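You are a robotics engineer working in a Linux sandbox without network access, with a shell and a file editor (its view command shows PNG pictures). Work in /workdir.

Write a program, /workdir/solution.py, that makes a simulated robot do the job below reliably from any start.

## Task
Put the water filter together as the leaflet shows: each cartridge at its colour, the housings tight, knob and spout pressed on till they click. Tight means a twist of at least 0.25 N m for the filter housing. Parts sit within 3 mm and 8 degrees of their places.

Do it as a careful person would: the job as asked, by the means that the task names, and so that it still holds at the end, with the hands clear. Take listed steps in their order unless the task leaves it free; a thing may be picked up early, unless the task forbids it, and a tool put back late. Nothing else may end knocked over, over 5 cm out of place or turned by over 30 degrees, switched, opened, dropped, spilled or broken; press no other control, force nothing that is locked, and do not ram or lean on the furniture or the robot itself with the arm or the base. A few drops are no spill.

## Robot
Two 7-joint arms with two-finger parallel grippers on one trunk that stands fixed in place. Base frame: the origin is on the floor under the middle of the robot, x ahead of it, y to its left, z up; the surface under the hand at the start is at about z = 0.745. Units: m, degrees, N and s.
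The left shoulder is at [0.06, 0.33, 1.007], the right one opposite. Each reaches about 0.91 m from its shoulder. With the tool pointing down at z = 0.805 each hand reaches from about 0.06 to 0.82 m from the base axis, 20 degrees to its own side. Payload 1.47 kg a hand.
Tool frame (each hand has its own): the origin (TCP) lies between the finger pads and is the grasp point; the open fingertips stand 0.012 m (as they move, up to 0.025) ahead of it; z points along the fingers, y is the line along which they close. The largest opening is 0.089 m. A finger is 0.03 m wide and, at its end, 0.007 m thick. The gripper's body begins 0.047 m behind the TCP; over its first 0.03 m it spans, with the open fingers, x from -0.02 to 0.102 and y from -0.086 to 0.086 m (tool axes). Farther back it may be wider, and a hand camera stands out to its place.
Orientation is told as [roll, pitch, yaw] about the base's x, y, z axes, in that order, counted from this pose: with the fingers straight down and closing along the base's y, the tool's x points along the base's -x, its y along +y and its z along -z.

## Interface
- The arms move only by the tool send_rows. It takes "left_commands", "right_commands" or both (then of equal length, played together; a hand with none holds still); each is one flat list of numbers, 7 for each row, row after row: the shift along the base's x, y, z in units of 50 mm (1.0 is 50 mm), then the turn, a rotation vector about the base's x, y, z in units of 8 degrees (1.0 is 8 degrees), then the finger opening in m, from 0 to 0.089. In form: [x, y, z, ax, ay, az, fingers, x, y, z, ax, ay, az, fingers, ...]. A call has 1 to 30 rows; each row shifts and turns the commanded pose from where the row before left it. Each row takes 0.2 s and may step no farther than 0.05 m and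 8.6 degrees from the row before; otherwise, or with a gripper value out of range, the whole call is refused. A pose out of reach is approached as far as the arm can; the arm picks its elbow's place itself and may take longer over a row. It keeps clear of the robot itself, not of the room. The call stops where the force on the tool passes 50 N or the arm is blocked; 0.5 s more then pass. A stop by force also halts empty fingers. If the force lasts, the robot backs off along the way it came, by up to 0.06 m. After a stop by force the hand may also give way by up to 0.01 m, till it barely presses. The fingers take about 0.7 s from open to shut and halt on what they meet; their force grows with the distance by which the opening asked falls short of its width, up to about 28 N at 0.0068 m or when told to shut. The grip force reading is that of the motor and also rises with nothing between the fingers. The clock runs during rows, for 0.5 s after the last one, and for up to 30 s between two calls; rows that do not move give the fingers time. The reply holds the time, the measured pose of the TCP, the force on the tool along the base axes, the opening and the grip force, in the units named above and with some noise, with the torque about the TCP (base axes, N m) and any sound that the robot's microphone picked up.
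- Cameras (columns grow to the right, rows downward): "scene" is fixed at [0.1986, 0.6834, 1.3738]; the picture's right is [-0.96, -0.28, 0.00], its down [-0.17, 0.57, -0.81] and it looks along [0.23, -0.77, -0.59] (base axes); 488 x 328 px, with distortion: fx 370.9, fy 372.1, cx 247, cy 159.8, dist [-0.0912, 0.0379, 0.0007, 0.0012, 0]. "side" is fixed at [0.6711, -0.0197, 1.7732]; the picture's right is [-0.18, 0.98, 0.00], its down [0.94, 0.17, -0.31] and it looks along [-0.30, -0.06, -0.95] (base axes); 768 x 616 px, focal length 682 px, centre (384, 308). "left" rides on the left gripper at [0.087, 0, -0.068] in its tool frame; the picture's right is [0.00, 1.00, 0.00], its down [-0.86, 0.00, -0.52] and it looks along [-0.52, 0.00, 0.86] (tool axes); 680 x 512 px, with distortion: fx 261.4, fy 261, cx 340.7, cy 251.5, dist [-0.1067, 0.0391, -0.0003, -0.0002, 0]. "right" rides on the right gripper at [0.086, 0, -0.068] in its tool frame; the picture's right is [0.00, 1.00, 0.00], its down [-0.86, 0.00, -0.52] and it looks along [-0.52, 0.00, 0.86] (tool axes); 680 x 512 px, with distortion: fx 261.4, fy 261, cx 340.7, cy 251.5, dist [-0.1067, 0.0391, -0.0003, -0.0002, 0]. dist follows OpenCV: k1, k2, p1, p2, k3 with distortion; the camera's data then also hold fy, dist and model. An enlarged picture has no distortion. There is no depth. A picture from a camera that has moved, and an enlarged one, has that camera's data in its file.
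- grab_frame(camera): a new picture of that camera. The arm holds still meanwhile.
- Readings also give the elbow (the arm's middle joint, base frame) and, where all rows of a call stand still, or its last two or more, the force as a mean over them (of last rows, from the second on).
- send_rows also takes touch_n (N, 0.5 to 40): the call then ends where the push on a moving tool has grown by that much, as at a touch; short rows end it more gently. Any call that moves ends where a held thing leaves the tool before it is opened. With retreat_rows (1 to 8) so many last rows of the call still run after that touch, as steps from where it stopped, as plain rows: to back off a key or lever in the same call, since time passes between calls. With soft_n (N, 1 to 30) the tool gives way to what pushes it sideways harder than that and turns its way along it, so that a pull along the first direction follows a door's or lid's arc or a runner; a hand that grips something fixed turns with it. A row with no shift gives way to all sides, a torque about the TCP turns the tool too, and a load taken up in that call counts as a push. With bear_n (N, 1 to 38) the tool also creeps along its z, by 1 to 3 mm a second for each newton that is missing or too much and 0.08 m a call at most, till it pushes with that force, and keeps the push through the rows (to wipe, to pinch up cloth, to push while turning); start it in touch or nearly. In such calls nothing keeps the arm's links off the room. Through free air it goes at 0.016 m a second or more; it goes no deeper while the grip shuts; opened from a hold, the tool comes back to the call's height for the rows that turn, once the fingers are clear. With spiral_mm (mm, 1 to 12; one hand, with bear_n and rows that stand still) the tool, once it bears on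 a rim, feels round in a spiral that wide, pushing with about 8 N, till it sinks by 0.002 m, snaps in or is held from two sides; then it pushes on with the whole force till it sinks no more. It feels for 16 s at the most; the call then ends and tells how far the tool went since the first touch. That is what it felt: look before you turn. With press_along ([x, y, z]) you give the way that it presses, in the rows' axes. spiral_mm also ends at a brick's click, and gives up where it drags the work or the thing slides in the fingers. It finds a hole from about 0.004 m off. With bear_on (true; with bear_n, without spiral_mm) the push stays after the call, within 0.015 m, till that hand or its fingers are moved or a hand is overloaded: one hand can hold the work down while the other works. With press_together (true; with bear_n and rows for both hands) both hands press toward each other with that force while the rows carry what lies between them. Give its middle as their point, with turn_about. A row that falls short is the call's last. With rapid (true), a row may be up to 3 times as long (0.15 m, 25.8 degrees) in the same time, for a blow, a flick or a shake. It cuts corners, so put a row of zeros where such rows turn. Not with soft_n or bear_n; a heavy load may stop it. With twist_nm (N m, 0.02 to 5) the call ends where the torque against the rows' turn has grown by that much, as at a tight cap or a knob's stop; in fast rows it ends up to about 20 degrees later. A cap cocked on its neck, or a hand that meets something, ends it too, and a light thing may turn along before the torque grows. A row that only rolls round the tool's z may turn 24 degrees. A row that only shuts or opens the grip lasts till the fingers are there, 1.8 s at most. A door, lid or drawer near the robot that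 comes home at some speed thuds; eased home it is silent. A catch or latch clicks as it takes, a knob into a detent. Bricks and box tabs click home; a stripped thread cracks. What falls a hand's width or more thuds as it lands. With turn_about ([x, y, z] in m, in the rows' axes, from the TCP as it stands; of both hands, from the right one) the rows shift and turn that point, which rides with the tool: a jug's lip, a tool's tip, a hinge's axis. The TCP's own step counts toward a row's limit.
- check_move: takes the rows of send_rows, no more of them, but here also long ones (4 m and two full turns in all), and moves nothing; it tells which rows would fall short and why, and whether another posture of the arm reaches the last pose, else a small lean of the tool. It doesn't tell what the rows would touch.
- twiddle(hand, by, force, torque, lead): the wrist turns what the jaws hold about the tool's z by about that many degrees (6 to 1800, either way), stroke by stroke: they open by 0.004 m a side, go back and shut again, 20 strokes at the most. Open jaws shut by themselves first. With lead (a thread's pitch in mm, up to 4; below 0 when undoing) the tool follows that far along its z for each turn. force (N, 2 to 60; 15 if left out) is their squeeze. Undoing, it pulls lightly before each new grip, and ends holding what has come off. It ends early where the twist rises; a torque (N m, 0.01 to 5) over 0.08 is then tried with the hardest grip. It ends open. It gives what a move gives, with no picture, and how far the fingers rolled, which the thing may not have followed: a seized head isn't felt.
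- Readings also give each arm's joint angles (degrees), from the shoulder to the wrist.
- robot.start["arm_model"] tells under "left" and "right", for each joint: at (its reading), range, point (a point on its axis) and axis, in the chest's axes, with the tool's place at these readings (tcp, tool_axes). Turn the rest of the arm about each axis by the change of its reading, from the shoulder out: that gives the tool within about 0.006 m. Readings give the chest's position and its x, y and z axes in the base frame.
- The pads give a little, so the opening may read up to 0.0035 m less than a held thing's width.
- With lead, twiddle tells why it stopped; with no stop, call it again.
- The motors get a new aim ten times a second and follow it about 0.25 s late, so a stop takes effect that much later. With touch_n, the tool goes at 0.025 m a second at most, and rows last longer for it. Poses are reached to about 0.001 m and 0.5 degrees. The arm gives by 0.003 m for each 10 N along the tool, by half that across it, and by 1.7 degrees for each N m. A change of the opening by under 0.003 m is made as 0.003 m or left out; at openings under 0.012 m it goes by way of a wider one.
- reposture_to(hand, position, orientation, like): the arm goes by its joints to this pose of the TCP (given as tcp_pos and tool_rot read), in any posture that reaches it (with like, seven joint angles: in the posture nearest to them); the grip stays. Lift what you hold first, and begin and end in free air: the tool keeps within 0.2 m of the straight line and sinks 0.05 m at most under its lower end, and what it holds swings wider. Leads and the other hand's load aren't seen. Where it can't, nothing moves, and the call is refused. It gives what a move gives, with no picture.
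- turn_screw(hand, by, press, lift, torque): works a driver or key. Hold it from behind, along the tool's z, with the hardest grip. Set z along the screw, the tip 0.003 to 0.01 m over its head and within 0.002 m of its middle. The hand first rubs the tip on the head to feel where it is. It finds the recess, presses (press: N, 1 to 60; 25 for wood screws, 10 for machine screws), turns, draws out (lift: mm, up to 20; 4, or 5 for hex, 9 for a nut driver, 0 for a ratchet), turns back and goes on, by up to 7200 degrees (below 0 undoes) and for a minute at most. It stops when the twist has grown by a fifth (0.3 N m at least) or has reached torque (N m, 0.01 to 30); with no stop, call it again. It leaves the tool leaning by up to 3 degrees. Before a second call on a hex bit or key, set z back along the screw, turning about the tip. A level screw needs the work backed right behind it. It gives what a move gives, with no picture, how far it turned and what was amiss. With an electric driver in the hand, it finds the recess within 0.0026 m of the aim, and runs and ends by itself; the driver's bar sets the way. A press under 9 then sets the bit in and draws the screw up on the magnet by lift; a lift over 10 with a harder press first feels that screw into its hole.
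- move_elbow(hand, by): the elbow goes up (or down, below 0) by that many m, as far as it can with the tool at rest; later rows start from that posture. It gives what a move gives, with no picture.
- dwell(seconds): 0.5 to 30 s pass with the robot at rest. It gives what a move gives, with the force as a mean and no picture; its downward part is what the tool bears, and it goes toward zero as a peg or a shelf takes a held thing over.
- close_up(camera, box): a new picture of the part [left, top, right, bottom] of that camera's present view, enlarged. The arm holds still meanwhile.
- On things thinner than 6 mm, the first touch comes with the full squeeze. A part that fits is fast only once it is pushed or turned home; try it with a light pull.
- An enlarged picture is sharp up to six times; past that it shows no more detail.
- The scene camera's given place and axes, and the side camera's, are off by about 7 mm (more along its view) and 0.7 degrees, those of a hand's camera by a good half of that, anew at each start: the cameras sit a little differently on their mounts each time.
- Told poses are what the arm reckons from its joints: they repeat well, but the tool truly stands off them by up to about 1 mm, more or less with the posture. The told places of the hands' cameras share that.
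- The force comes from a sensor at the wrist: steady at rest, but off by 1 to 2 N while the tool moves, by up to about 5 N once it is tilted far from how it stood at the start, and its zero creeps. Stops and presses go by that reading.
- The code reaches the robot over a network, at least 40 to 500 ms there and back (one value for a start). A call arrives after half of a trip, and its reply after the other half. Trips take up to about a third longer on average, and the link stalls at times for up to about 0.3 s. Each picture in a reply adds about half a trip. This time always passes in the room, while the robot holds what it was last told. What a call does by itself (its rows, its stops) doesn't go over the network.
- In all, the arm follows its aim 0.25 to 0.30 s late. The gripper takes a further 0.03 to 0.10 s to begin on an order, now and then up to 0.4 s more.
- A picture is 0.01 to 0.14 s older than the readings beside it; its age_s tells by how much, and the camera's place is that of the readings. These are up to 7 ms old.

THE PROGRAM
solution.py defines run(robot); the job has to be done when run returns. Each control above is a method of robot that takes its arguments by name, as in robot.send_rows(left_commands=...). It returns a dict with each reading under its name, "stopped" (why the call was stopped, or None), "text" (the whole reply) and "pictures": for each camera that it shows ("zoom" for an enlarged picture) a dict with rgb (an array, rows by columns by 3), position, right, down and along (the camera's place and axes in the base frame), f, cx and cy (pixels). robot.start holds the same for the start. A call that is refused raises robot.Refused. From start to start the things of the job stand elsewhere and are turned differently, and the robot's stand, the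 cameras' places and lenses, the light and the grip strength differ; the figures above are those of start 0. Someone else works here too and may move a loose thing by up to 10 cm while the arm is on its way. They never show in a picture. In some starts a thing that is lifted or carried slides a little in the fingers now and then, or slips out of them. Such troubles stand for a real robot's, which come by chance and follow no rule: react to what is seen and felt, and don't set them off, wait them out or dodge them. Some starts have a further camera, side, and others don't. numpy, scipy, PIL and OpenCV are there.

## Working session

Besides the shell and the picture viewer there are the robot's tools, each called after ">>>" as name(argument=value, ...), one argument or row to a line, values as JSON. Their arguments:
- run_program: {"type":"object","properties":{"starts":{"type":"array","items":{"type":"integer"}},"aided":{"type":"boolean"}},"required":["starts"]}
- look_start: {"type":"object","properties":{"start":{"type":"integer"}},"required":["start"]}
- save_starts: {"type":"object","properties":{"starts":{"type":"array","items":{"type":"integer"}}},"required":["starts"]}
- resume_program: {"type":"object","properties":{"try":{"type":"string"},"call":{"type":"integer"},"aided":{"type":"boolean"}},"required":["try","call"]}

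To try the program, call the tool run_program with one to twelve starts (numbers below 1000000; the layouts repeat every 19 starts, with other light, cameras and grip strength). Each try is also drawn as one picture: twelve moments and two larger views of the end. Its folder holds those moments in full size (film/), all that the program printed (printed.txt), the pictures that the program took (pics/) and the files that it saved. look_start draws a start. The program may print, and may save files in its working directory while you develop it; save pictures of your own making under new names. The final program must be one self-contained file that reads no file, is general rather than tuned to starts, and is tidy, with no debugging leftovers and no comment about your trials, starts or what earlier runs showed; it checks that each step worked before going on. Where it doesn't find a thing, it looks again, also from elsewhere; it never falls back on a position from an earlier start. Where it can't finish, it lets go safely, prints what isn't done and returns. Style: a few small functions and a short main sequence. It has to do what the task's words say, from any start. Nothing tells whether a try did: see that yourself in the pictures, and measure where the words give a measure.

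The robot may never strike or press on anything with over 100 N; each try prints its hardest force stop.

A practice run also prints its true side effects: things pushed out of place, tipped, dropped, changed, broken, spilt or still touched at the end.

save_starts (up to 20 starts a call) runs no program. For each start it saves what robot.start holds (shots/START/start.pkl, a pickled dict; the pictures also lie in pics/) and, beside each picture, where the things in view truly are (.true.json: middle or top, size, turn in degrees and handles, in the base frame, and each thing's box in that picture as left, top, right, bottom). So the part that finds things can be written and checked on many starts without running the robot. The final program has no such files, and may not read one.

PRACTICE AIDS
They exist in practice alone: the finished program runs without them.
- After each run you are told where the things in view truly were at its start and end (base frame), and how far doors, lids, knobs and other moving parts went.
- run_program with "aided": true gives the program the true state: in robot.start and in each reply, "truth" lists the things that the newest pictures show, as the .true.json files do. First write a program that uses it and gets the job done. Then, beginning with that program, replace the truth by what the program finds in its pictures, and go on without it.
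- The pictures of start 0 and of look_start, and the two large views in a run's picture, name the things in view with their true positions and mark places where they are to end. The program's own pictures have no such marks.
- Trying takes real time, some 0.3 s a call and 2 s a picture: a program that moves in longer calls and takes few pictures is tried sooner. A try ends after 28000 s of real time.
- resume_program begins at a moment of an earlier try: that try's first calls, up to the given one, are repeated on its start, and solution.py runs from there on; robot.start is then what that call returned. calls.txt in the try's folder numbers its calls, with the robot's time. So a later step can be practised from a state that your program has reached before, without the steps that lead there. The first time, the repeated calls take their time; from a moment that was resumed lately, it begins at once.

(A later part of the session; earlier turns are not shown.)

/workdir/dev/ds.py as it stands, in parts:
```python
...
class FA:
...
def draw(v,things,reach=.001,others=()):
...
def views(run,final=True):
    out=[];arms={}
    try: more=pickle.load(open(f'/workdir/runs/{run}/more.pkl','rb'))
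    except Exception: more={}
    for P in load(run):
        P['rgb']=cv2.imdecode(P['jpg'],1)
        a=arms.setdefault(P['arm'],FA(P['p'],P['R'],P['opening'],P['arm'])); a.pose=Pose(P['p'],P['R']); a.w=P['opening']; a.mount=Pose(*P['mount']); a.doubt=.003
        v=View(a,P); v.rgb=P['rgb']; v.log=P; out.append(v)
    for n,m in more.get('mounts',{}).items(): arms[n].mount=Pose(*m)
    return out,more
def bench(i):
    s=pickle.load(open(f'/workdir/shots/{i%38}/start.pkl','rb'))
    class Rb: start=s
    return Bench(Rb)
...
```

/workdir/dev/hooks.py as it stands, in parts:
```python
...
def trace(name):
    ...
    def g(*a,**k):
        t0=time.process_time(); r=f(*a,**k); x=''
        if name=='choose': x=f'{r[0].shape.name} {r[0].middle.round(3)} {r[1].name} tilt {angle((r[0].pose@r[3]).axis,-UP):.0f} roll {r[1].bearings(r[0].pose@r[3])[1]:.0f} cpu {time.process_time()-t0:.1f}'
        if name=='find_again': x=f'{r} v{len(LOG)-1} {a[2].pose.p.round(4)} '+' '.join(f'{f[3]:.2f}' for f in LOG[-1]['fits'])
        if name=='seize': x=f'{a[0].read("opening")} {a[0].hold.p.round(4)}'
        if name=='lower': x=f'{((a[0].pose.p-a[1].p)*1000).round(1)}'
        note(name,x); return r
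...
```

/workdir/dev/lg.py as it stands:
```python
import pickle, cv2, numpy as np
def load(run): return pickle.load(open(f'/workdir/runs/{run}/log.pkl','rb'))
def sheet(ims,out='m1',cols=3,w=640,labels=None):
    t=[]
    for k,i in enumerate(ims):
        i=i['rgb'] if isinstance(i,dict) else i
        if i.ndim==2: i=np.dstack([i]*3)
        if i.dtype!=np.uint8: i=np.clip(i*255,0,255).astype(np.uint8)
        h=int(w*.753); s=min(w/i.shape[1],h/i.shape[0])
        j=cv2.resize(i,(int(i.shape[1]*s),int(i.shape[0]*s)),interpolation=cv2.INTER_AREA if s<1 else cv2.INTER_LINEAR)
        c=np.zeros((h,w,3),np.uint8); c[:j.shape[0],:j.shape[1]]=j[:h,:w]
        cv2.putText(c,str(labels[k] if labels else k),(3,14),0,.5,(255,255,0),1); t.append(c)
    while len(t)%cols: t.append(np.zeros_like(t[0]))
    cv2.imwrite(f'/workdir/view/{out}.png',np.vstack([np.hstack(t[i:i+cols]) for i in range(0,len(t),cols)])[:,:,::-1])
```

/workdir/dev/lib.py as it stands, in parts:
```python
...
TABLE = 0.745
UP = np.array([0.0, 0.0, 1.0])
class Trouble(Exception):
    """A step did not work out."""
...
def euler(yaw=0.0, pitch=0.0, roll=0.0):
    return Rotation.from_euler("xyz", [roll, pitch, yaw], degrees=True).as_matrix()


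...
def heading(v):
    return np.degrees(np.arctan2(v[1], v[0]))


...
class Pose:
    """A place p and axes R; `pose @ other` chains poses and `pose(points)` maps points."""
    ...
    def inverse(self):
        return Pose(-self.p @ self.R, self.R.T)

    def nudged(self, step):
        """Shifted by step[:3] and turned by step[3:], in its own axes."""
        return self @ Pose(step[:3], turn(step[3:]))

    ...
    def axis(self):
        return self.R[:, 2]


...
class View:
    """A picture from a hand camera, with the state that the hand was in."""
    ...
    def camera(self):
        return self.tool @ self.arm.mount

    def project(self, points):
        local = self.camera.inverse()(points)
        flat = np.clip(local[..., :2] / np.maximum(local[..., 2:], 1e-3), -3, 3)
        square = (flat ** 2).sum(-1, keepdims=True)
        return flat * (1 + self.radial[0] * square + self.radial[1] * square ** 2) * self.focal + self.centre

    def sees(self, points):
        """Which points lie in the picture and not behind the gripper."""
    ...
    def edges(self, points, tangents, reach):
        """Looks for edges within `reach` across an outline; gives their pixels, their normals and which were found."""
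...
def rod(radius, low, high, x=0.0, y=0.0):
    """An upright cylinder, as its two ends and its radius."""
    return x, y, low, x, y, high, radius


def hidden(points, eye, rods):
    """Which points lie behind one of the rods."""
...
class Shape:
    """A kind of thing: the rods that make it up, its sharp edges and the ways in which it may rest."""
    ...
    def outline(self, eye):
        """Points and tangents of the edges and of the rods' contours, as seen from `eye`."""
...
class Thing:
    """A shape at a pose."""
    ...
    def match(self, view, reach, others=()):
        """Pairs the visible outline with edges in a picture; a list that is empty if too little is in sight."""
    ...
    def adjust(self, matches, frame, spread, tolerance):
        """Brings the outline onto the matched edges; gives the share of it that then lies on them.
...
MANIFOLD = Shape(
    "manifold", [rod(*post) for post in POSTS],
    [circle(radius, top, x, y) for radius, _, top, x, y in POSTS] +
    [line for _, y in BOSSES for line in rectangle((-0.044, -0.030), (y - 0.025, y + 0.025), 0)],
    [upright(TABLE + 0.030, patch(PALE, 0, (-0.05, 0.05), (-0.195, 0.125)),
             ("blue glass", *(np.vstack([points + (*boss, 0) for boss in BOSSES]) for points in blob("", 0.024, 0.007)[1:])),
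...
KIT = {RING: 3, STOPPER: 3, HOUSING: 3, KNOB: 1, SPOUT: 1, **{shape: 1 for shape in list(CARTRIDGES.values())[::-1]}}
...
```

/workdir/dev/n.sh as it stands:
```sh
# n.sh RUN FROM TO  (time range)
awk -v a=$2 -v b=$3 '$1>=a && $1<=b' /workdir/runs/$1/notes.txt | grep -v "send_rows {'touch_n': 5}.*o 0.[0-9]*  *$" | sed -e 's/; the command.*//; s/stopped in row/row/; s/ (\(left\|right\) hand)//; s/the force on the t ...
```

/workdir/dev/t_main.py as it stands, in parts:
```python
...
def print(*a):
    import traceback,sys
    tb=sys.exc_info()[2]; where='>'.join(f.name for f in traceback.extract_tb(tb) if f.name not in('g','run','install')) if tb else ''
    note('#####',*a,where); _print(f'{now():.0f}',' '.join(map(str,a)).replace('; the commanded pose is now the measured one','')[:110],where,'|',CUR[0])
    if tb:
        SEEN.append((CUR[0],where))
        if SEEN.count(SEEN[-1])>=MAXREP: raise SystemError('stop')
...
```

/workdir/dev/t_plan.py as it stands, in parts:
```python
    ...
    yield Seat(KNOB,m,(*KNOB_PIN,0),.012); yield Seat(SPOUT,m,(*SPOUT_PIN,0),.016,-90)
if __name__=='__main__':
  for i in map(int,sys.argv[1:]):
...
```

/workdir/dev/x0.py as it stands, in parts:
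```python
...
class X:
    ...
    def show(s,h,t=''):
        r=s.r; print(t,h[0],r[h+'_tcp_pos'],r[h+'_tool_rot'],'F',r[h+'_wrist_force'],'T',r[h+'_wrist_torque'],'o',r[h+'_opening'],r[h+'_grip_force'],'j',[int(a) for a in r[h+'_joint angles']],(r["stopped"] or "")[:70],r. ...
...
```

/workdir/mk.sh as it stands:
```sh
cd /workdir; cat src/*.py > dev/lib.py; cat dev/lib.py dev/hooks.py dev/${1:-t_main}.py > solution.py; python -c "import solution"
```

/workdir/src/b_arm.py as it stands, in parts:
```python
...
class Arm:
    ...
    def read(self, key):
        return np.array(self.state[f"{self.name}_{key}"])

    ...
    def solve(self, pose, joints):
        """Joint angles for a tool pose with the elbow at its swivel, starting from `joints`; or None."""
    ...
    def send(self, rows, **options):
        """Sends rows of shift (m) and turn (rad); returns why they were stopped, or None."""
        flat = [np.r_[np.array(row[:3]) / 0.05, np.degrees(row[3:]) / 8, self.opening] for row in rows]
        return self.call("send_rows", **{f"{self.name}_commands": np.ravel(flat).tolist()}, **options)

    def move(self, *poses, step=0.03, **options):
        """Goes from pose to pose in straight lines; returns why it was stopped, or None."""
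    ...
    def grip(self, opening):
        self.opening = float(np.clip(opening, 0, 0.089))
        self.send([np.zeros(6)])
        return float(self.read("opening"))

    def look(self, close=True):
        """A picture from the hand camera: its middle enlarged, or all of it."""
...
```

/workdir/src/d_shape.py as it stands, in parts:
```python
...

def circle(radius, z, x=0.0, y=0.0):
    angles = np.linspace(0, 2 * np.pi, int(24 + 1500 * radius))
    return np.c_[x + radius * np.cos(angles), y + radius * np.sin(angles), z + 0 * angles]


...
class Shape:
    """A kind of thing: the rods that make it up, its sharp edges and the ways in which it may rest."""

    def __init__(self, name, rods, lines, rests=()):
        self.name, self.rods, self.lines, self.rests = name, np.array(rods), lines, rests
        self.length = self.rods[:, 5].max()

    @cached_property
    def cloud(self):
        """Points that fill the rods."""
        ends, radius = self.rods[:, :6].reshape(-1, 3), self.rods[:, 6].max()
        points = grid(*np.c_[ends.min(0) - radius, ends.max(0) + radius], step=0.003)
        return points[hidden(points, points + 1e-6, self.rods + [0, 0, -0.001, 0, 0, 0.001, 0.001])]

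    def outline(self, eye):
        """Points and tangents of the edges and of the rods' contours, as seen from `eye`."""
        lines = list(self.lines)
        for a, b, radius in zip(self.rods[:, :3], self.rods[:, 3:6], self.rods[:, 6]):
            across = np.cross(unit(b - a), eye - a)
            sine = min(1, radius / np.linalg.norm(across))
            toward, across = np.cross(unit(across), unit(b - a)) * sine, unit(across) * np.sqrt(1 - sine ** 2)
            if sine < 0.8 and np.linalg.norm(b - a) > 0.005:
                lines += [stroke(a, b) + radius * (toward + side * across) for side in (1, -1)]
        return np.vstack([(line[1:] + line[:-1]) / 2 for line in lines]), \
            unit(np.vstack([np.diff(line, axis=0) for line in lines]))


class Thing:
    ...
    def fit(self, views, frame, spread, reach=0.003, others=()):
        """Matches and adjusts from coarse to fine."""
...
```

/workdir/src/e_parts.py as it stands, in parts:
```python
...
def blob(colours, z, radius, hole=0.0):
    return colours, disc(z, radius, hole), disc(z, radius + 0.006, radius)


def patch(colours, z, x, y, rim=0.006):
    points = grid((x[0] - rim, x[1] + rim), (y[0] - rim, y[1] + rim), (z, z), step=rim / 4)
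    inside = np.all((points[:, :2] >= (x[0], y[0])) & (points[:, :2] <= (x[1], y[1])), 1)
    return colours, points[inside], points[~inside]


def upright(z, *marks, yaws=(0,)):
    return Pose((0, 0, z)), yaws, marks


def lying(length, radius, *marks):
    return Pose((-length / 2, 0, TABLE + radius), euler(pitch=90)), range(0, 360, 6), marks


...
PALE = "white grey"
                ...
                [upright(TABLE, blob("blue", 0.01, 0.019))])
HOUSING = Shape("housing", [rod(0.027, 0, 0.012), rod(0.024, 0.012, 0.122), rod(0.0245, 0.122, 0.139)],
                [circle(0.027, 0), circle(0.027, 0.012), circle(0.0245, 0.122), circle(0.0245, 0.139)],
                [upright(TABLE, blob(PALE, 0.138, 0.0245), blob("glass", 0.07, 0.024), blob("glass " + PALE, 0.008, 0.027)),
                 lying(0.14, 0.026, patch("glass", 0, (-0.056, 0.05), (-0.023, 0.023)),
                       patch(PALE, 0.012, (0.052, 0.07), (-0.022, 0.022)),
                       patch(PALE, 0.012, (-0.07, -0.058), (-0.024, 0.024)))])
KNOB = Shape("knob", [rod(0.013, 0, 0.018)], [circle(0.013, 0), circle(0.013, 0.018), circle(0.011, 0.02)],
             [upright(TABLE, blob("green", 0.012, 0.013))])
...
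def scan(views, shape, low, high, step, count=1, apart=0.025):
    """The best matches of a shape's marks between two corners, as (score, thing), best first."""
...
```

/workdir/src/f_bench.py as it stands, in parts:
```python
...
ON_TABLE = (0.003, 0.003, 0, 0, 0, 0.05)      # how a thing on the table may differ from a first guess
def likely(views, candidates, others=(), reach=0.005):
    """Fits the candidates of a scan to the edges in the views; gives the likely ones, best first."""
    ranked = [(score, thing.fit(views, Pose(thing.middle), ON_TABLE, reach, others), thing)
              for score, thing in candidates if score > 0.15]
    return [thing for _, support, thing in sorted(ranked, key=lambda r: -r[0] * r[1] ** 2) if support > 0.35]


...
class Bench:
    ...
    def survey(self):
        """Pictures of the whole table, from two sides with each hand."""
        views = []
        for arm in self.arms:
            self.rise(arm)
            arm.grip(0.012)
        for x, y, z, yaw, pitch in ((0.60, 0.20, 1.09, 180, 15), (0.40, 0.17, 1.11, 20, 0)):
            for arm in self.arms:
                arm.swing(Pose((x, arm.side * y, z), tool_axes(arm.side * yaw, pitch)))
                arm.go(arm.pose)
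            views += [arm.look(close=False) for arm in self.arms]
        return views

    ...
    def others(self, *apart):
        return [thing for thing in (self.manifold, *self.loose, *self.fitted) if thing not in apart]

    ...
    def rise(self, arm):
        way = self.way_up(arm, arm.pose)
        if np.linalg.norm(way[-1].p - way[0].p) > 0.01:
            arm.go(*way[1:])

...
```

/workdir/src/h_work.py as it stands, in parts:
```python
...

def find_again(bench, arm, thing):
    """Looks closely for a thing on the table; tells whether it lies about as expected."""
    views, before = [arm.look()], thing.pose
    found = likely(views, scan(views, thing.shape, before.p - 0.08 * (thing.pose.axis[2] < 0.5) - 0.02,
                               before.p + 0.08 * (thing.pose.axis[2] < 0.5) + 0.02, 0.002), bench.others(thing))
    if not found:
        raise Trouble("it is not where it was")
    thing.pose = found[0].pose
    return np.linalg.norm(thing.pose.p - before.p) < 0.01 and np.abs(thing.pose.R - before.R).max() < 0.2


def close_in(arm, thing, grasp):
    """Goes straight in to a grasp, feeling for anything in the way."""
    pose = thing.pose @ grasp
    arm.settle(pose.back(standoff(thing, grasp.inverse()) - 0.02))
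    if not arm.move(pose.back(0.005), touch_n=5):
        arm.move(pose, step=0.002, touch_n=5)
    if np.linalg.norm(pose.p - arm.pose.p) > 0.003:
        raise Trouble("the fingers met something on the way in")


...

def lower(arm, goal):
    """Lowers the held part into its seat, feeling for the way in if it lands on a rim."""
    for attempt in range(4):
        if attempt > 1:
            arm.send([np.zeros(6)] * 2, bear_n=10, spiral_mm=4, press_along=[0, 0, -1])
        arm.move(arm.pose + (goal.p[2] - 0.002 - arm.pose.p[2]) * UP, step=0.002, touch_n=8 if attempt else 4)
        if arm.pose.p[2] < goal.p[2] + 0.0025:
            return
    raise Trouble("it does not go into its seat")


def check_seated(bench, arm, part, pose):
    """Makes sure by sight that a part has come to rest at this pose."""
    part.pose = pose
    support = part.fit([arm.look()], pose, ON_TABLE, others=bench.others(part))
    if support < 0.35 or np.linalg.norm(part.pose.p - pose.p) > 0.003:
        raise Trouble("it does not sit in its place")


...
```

```bash
cd /workdir/dev && cat > show.py <<'E'
# show.py RUN:VIEW ...   draws the views with their fits
from ds import *
import sys
SHP={s.name:s for s in list(KIT)+[MANIFOLD]}
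def getview(run,k,cache={}):
    if run not in cache: cache[run]=load(run)
    L=cache[run]; k%=len(L); P=L[k]; P['rgb']=cv2.imdecode(P['jpg'],1)
    a=FA(P['p'],P['R'],P['opening'],P['arm']); a.mount=Pose(*P['mount']); a.doubt=.003
    if k<12: a.mount=Pose(*pickle.load(open(f'/workdir/runs/{run}/more.pkl','rb'))['mounts'][P['arm']])
    v=View(a,P); v.rgb=P['rgb']; v.log=P; v.index=k; return v
if __name__=='__main__':
    ims=[];lab=[];w=500
    for x in sys.argv[1:]:
        if ':' not in x: w=int(x); continue
        run,k=x.split(':'); run=run.replace('_','_start') if 'start' not in run else run; v=getview(run,int(k)); F=v.log['fits'][:4]
        ims.append(draw(v,[Thing(SHP[f[0]],Pose(*f[2])) for f in F])); lab.append(f'{x} t{v.log["t"]:.0f} '+' '.join(f'{f[3]:.2f}' for f in F))
    sheet(ims,cols=min(3,len(ims)),w=w,labels=lab)
E
python show.py 015_11:-1 015_2:-1 015_16:-1
```

```text
(no output)
```

View /workdir/view/m1.png

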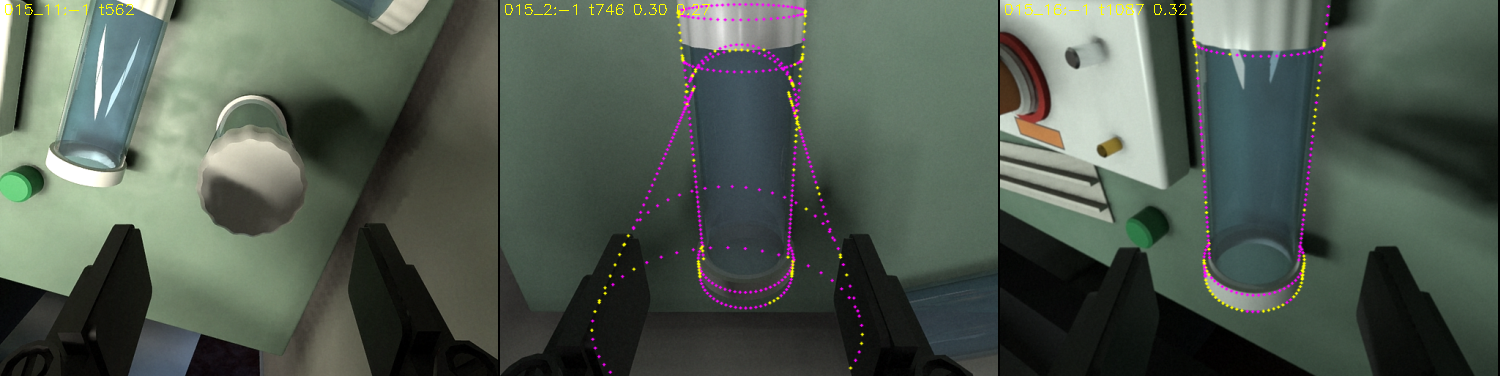

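```bash
cd /workdir/dev && grep -n "hous\|v4[0-9]" ../runs/015_start16/notes.txt | grep "fit\|find" | cut -c1-140 | sed -n '1,22p'; python show.py 750 015_16:41 015_16:43 && cp ../view/m1.png ../view/m2.png
```

```text
128:595 c297 find_again True v40 [ 0.495  -0.3828  0.771 ] 0.40 0.15
133:624 c311   fit hand_over v41 housing 0.63 d [-1.7  0.5  1.2] r [ 0.1  0.4 -0.2] at [ 0.4183 -0.0487  0.992 ]
138:647 c326   fit line_up v42 housing 0.73 d [ 0.2 -0.7  4.7] r [-0.1  1.3  0.4] at [0.575  0.0196 0.9254]
139:647 c326   fit line_up v42 manifold 0.67 d [ 0.4 -0.3  0. ] r [ 0.   0.  -0.3] at [ 0.5753 -0.0654  0.775 ]
140:650 c329   fit line_up v43 housing 0.69 d [ 0.6 -0.6  0.2] r [-0.2 -0.2  0.1] at [0.5767 0.0189 0.921 ]
141:650 c329   fit line_up v43 manifold 0.74 d [ 0.1 -0.2  0. ] r [ 0.   0.  -0.2] at [ 0.5754 -0.0657  0.775 ]
142:655 c334   fit line_up v44 housing 0.72 d [ 0.3 -0.4 -0. ] r [-0.2 -0.1  0.1] at [0.5773 0.0184 0.9211]
143:655 c334   fit line_up v44 manifold 0.73 d [ 0.4 -0.1  0. ] r [ 0.   0.  -0.1] at [ 0.5759 -0.0658  0.775 ]
148:680 c344   fit check_seated v45 housing 0.72 d [-1.3  0.1  0. ] r [ 0.  0. -0.] at [0.5757 0.0193 0.7878]
151:686 c349   fit check_seated v46 housing 0.60 d [ 1.  -0.1  0. ] r [0. 0. 0.] at [0.5767 0.0192 0.7878]
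156:786 c360   fit check_seated v47 housing 0.68 d [-0.6  0.3  0. ] r [0. 0. 0.] at [0.5761 0.0195 0.779 ]
169:879 c402   fit hand_over v54 housing 0.74 d [ 0.2 -0.7 -1.3] r [ 0.7 -0.3  0.3] at [ 0.4202 -0.0499  0.9896]
174:903 c417   fit line_up v55 housing 0.58 d [-0.6 -0.7  0.6] r [-0.8 -0.2  0.3] at [ 0.5757 -0.0666  0.9212]
176:905 c419   fit line_up v56 housing 0.64 d [-0.1  0.3 -0.2] r [ 0.1 -0.  -0.1] at [ 0.5763 -0.0651  0.9204]
182:930 c429   fit check_seated v57 housing 0.61 d [-0.2  0.4  0. ] r [0. 0. 0.] at [ 0.5749 -0.0648  0.7878]
185:942 c436   fit check_seated v58 housing 0.70 d [0.8 0.7 0. ] r [ 0.  0. -0.] at [ 0.5757 -0.0641  0.7878]
189:1029 c446   fit check_seated v59 housing 0.65 d [-0.9 -1.   0. ] r [ 0.  0. -0.] at [ 0.5749 -0.0651  0.779 ]
```

View /workdir/view/m2.png

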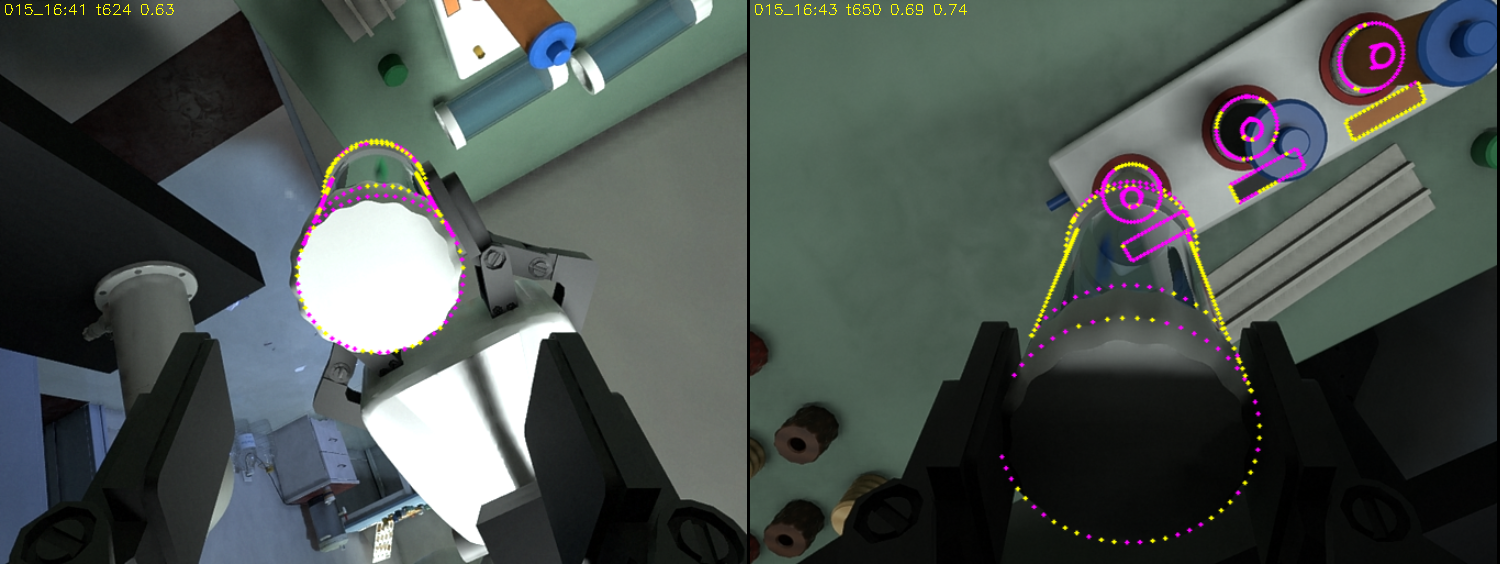

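```bash
cd /workdir/dev && cat > dims3.py <<'E'
from show import *
def joint(build,d,items,reaches=(.003,.002,.0015,.001,.0007,.0007),fixed=(),ds=.002):
    """items: [view, pose, frame, spread]"""
    d=dict(d); keys=[k for k in d if k not in fixed]
    for reach in reaches:
        sh=build(**d); M=[]
        for it in items:
            v,pose,fr,sp=it; t=Thing(sh,pose); t.adjust(t.match(v,reach),fr,sp,reach/4); it[1]=pose=t.pose
            eye=pose.inverse()(v.camera.p); P,T=sh.outline(eye); seen=v.sees(pose(P))&~hidden(pose(P),v.camera.p,t.rods)
            M.append((v,eye,seen,pose,fr,np.array(sp))+v.edges(pose(P[seen]),T[seen]@pose.R.T,reach))
        n=len(keys)+6*len(items)
        def res(s):
            sh=build(**dict(d,**{k:d[k]+x*ds for k,x in zip(keys,s)})); out=[]
            for i,(v,e,seen,pose,fr,sp,px,nn,f) in enumerate(M):
                q=fr.nudged(s[len(keys)+6*i:][:6]*sp)@fr.inverse()@pose
                out.append(((v.project(q(sh.outline(e)[0][seen]))-px)*nn).sum(1)[f])
            return np.concatenate(out)/(reach/4)
        r0=res(np.zeros(n)); J=np.transpose([(res(1e-7*e)-r0)/1e-7 for e in np.eye(n)]); s=np.zeros(n)
        for _ in range(10):
            r=r0+J@s; W=.2*J.T/(1+r*r); s-=np.linalg.solve(W@J+np.eye(n),W@r+s)
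        d.update({k:d[k]+x*ds for k,x in zip(keys,s)})
        for i,it in enumerate(items): it[1]=it[2].nudged(s[len(keys)+6*i:][:6]*np.array(it[3]))@it[2].inverse()@it[1]
    print({k:round(float(x)*1000,2) for k,x in d.items()},'inl',np.mean(abs(r)<2).round(2)); return build(**d)
def hou(rf,hf,rb,rc,hc,ht,rt,ri):
    def circ(r,z):
        a=np.linspace(0,2*np.pi,60); return np.c_[r*np.cos(a),r*np.sin(a),z+0*a]
    return Shape('h',[rod(rf,0,hf),rod(rb,hf,hc),rod(rc,hc,ht)],[circ(rf,0),circ(rf,hf),circ(rc,hc),circ(rt,ht)])
if __name__=='__main__':
    items=[]
    for run in('015_start16','015_start2'):
        L=load(run)
        for k,P in enumerate(L):
            F=[f for f in P['fits'] if f[0]=='housing']
            if not F or k<12: continue
            f=max(F,key=lambda f:f[3]); v=getview(run,k); pose=Pose(*f[2])
            if pose.axis[2]<.3: items.append([v,pose,Pose(pose((0,0,.07))),(.003,.003,.0005,.003,.003,.03)])
            elif abs(pose.p[2]-.779)<1e-4 or abs(pose.p[2]-.7878)<1e-4: items.append([v,Pose(*f[1]),Pose(pose.p),(.002,.002,.0005,.005,.005,0)])
    print(len(items))
    sh=joint(hou,dict(rf=.027,hf=.0119,rb=.024,rc=.0245,hc=.1255,ht=.14,rt=.024,ri=0),items,fixed=['ri'])
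    sheet([draw(it[0],[Thing(sh,it[1])]) for it in items[:3]+items[-5:-2]],cols=3,w=500)
E
python dims3.py
```

```text
17
{'rf': 27.27, 'hf': 12.8, 'rb': 24.35, 'rc': 24.45, 'hc': 122.54, 'ht': 137.98, 'rt': 24.63, 'ri': 0.0} inl 0.73
```

View /workdir/view/m1.png

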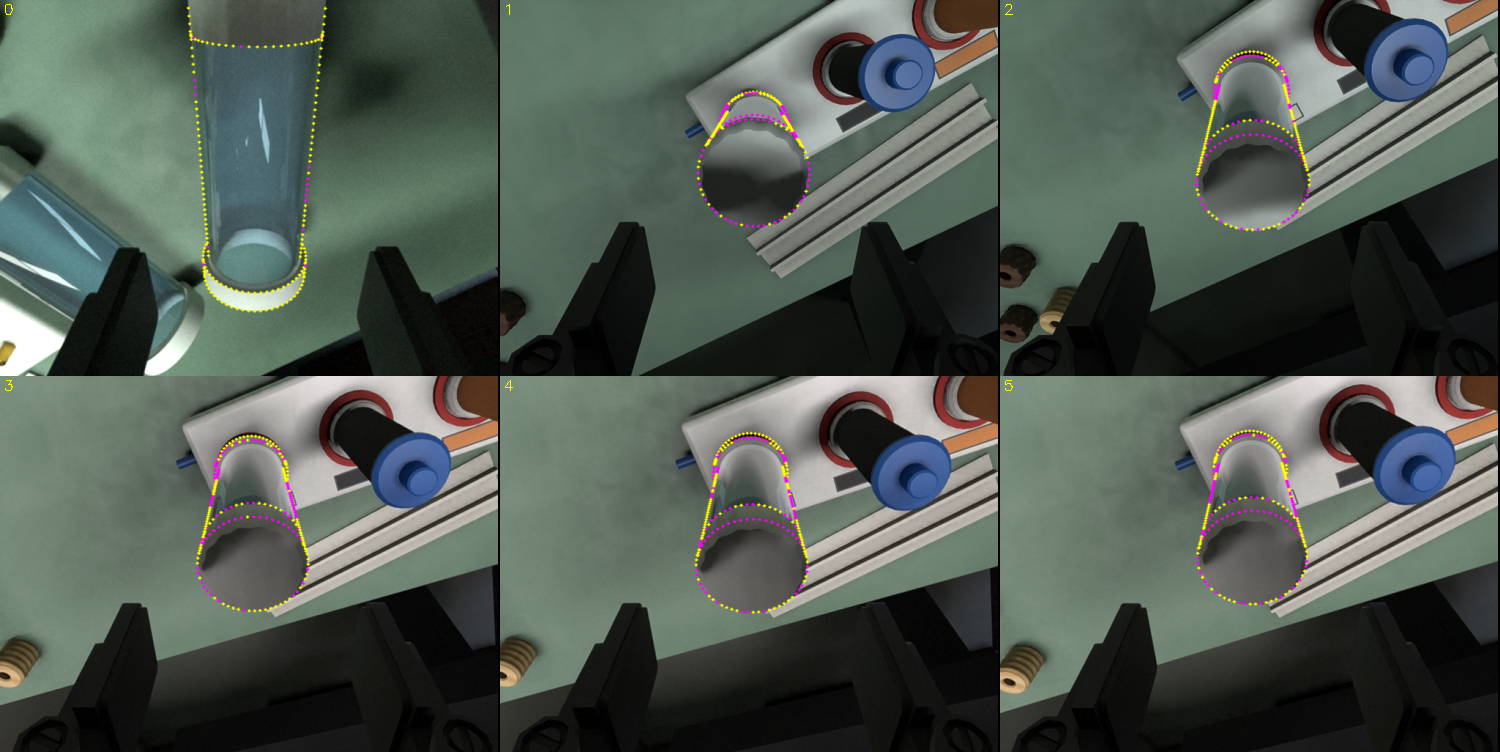

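```bash
cd /workdir && for r in 015_start11 015_start2 015_start5; do grep -A16 "===== stop" runs/$r/notes.txt | grep "touch_n': [48]\|bear\|lower" | sed -e 's/; the command.*//; s/stopped in row/row/; s/ (\(left\|right\) hand)//; s/the force on the tool changed by as much as was asked/TOUCH/; s/send_rows //; s/  */ /g' | cut -c1-110; done; sh dev/n.sh 015_start16 655 790
```

```text
353 c218 l {'touch_n': 4} [0.5761 0.0694 0.9189] F [-0.8 0.3 0. ] o 0.014 row 15: TOUCH
354 c219 l {'touch_n': 8} [0.5764 0.0699 0.9168] F [-1.5 0.5 4.8] o 0.014 
354 c219 lower [ 1.1 -0.3 1.8]
438 c266 l {'touch_n': 4} [ 0.5746 -0.0143 0.9195] F [-0.3 -0.2 -0.1] o 0.0137 row 16: TOUCH
440 c267 l {'touch_n': 8} [ 0.5753 -0.0149 0.9191] F [-1.3 0.1 4. ] o 0.0137 
456 c268 l {'bear_n': 10, 'spiral_mm': 4} [ 0.5744 -0.0145 0.9146] F [0.9 0.8 5.9] o 0.0137 
457 c269 l {'touch_n': 8} [ 0.5744 -0.0145 0.9146] F [0.4 0.7 6.5] o 0.0137 
457 c269 lower [ 0. -0.4 -2. ]
510 c310 r {'touch_n': 4} [ 0.5751 -0.1003 0.9187] F [-1.2 0.3 -0.1] o 0.0137 row 16: TOUCH
510 c310 lower [0.8 0.3 2.4]
380 c232 l {'touch_n': 4} [0.5764 0.1695 0.9195] F [-0.7 0.3 0.1] o 0.014 row 15: TOUCH
382 c233 l {'touch_n': 8} [0.5758 0.1702 0.9177] F [-1.6 0.8 5.8] o 0.014 
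382 c233 lower [ 0. -0.3 2.4]
418 c257 l {'touch_n': 4} [0.574 0.0861 0.9207] F [-0.6 0.2 -0.9] o 0.014 row 15: TOUCH
420 c258 l {'touch_n': 8} [0.5745 0.0857 0.9194] F [-1.5 0.9 5.7] o 0.014 
437 c259 l {'bear_n': 10, 'spiral_mm': 4} [0.5751 0.0866 0.915 ] F [-1.6 0. 7.5] o 0.0137 
438 c260 l {'touch_n': 8} [0.575 0.0865 0.915 ] F [-1.6 -0.1 7.6] o 0.0137 
438 c260 lower [ 1.3 0.5 -1.4]
479 c289 l {'touch_n': 4} [ 5.757e-01 -8.000e-04 9.177e-01] F [-0.6 -0.1 -1. ] o 0.014 row 14: TOUCH
480 c290 l {'touch_n': 8} [ 5.760e-01 -7.000e-04 9.168e-01] F [-1.3 0.5 5. ] o 0.014 
497 c291 l {'bear_n': 10, 'spiral_mm': 4} [5.775e-01 4.000e-04 9.122e-01] F [-1.9 -0.2 7. ] o 0.0137 
498 c292 l {'touch_n': 8} [5.775e-01 4.000e-04 9.122e-01] F [-1.9 -0.1 7. ] o 0.0137 
498 c292 lower [ 1.9 0.5 -1.8]
403 c241 r {'touch_n': 4} [0.4754 0.0197 0.9188] F [-0.2 -0.2 0.3] o 0.0136 row 14: TOUCH
405 c242 r {'touch_n': 8} [0.4757 0.0199 0.9171] F [-0.4 -0.2 0. ] o 0.0136 row 5: TOUCH
423 c243 r {'bear_n': 10, 'spiral_mm': 4} [0.4725 0.0189 0.913 ] F [ 1.2 -0.8 9.1] o 0.0136 
424 c244 r {'touch_n': 8} [0.4724 0.019 0.913 ] F [ 1.5 -0.8 8.9] o 0.0136 
424 c244 lower [-2.4 -0.6 -1.1]
655 c334 fit line_up v44 housing 0.72 d [ 0.3 -0.4 -0. ] r [-0.2 -0.1 0.1] at [0.5773 0.0184 0.9211]
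655 c334 fit line_up v44 manifold 0.73 d [ 0.4 -0.1 0. ] r [ 0. 0. -0.1] at [ 0.5759 -0.0658 0.775 ]
667 c339 l {'touch_n': 4} [0.5729 0.0206 0.9991] F [ 0.2 0.2 -1.2] o 0.0487 
674 c340 l {'touch_n': 4} [0.573 0.0208 0.9416] F [ 0.1 0.4 -1.1] o 0.0487 
676 c341 l {'touch_n': 4} [0.5721 0.021 0.9238] F [-0.5 0.5 -0.1] o 0.0487 row 10: TOUCH
676 c341 lower [-1. 0.5 -0.8]
680 c344 fit check_seated v45 housing 0.72 d [-1.3 0.1 0. ] r [ 0. 0. -0.] at [0.5757 0.0193 0.7878]
680 c344 put 
680 c344 choose housing [0.576 0.019 0.857] left tilt 0 roll 0 cpu 0.0
686 c349 fit check_seated v46 housing 0.60 d [ 1. -0.1 0. ] r [0. 0. 0.] at [0.5767 0.0192 0.7878]
762 c356 l twiddle {'by': 1440} [0.5739 0.0208 0.9219] F [ 0. 0.8 -0.4] o 0.0728 
784 c357 l twiddle {'by': 1440} [0.574 0.0204 0.9233] F [ 0.1 0.7 -0.3] o 0.0725 the twist at the wrist rose to the torque asked for 
786 c360 fit check_seated v47 housing 0.68 d [-0.6 0.3 0. ] r [0. 0. 0.] at [0.5761 0.0195 0.779 ]
786 c360 screw 
786 c360 ===== hous+0.00
786 c360 choose housing [ 0.727 -0.348 0.771] right tilt 0 roll 9 cpu 1.9
```

```bash
cd /workdir && python - <<'E'
s=open('src/d_shape.py').read()
s=s.replace('''def circle(radius, z, x=0.0, y=0.0):
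    angles = np.linspace(0, 2 * np.pi, int(24 + 1500 * radius))
''','''def circle(radius, z, x=0.0, y=0.0, start=0.0, end=2 * np.pi):
    angles = np.linspace(start, end, int(24 + 1500 * radius))
''')
s=s.replace('''    """A kind of thing: the rods that make it up, its sharp edges and the ways in which it may rest."""

    def __init__(self, name, rods, lines, rests=()):
        self.name, self.rods, self.lines, self.rests = name, np.array(rods), lines, rests
''','''    """A kind of thing: the rods that make it up, its sharp edges, the ways it may rest and its rounded top rims."""

    def __init__(self, name, rods, lines, rests, brims=()):
        self.name, self.rods, self.lines, self.rests, self.brims = name, np.array(rods), lines, rests, brims
''')
s=s.replace('''        lines = list(self.lines)
''','''        lines, facing = list(self.lines), np.arctan2(eye[1], eye[0])
        for radius, z in self.brims:      # seen from above, only the far side of a rounded rim makes an edge
            near = np.arccos(min(1, radius / np.hypot(*eye[:2]))) * (eye[2] > z)
            lines.append(circle(radius, z, start=facing + near, end=facing - near + 2 * np.pi))
''')
open('src/d_shape.py','w').write(s)
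s=open('src/e_parts.py').read()
old=s[s.index("HOUSING = "):s.index("KNOB = Shape")]
new='''HOUSING = Shape("housing", [rod(0.0272, 0, 0.0126), rod(0.0244, 0.0126, 0.1382)],
                [circle(0.0272, 0), circle(0.0272, 0.0126), circle(0.0245, 0.1226)],
                [upright(TABLE, blob(PALE, 0.138, 0.0245), blob("glass", 0.07, 0.024), blob("glass " + PALE, 0.008, 0.027)),
                 *lying(0.14, 0.026, patch("glass", 0, (-0.056, 0.05), (-0.023, 0.023)),
                        patch(PALE, 0.012, (0.052, 0.07), (-0.022, 0.022)),
                        patch(PALE, 0.012, (-0.07, -0.058), (-0.024, 0.024)))], brims=[(0.0246, 0.1382)])
'''
s=s.replace(old,new)
s=s.replace("    return Pose((-length / 2, 0, TABLE + radius), euler(pitch=90)), range(0, 360, 6), marks",
"    return [(Pose((-length / 2, 0, TABLE + radius), euler(pitch=90)), range(yaw, yaw + 180, 6), marks) for yaw in (0, 180)]")
open('src/e_parts.py','w').write(s)
s=open('src/h_work.py').read()
old=s[s.index("def find_again"):s.index("def close_in")]
new='''def find_again(bench, arm, thing):
    """Looks closely for a thing on the table; tells whether it lies about as expected."""
    views, before, middle = [arm.look(close=thing.shape.length < 0.1)], thing.pose, thing.middle
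    candidates = [(0.5, Thing(thing.shape, before))] + scan(views, thing.shape, middle - 0.04, middle + 0.04, 0.002)
    found = likely(views, candidates, bench.others(thing))
    if not found:
        raise Trouble("it is not where it was")
    thing.pose = found[0].pose
    return np.linalg.norm(thing.pose.p - before.p) < 0.01 and np.abs(thing.pose.R - before.R).max() < 0.2


'''
s=s.replace(old,new)
old=s[s.index("def lower"):s.index("def check_seated")]
new='''def lower(arm, goal):
    """Pushes the held part down into its seat, feeling round for the way in if it stays on a rim."""
    for feel in ({}, {}, dict(spiral_mm=4), dict(spiral_mm=6)):
        arm.move(arm.pose + min(0, goal.p[2] - arm.pose.p[2]) * UP, step=0.002, touch_n=4)
        arm.send([np.zeros(6)] * 10, bear_n=15, press_along=[0, 0, -1], **feel)
        if arm.pose.p[2] < goal.p[2] + 0.002:
            return
    raise Trouble("it does not go into its seat")


'''
s=s.replace(old,new)
open('src/h_work.py','w').write(s)
s=open('src/f_bench.py').read()
s=s.replace('''        for arm in self.arms:
            self.rise(arm)
            arm.grip(0.012)
        for x, y, z, yaw, pitch in ((0.60, 0.20, 1.09, 180, 15), (0.40, 0.17, 1.11, 20, 0)):
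            for arm in self.arms:
''','''        for arm in self.arms:
            self.rise(arm)
            arm.grip(0.012)
        for x, y, z, yaw, pitch in ((0.60, 0.20, 1.09, 180, 15), (0.40, 0.17, 1.11, 20, 0)):
            for arm in sorted(self.arms, key=lambda arm: arm.side * arm.pose.p[1]):
''')
open('src/f_bench.py','w').write(s)
E
sh mk.sh; cd dev; cat > t_fa.py <<'E'
from show import *
import time
for run,k in(('015_start11',-1),('015_start2',-1),('015_start16',-1),('015_start16',40)):
    v=getview(run,k); L=load(run); V=[getview(run,j) for j in range(4)]
    F=scan(V,HOUSING,(.35,-.49),(.88,0),.003,6); R=[(s,t.fit(V,Pose(t.middle),ON_TABLE,.005),t) for s,t in F if s>.15]; R.sort(key=lambda r:-r[0]*r[1]**2)
    print(run,' | '.join(f'{s:.2f} {e:.2f} {t.middle[:2].round(2)} {heading(t.pose.axis):.0f}' for s,e,t in R[:7]))
    t=min([r[2] for r in R[:4]],key=lambda t:np.linalg.norm((t.middle-v.tool.p)[:2])); p=t.pose.p; print(t.fit([v],Pose(t.middle),ON_TABLE,.005),(t.pose.p-p).round(4))
E
python t_fa.py
```

```text
015_start11 0.39 0.81 [ 0.72 -0.39] -97 | 0.41 0.77 [ 0.59 -0.28] -2 | 0.42 0.76 [ 0.59 -0.28] -3 | 0.37 0.73 [ 0.59 -0.39] 0 | 0.37 0.64 [ 0.72 -0.39] 87 | 0.20 0.37 [ 0.58 -0.41] -116 | 0.25 0.30 [ 0.6  -0.26] -176
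0.6909871244635193 [-0.0009 -0.0004  0.    ]
015_start2 0.49 0.87 [ 0.69 -0.36] -162 | 0.46 0.87 [ 0.54 -0.25] 91 | 0.43 0.88 [ 0.69 -0.2 ] 87 | 0.42 0.70 [ 0.69 -0.36] 14 | 0.42 0.68 [ 0.54 -0.25] -90 | 0.40 0.54 [ 0.69 -0.2 ] -92 | 0.29 0.35 [ 0.68 -0.35] 29
0.8952879581151832 [-0.0005  0.0001  0.    ]
015_start16 0.55 0.81 [ 0.73 -0.35] 8 | 0.45 0.84 [ 0.56 -0.31] 1 | 0.47 0.80 [ 0.55 -0.43] -39 | 0.42 0.75 [ 0.56 -0.31] -1 | 0.44 0.72 [ 0.55 -0.43] 142 | 0.50 0.63 [ 0.73 -0.35] -170 | 0.26 0.43 [ 0.56 -0.3 ] 2
0.544973544973545 [-0.0022  0.0003  0.    ]
015_start16 0.55 0.81 [ 0.73 -0.35] 8 | 0.45 0.84 [ 0.56 -0.31] 1 | 0.47 0.80 [ 0.55 -0.43] -39 | 0.42 0.75 [ 0.56 -0.31] -1 | 0.44 0.72 [ 0.55 -0.43] 142 | 0.50 0.63 [ 0.73 -0.35] -170 | 0.26 0.43 [ 0.56 -0.3 ] 2
0.9148936170212766 [-0.0003  0.0008  0.    ]
```

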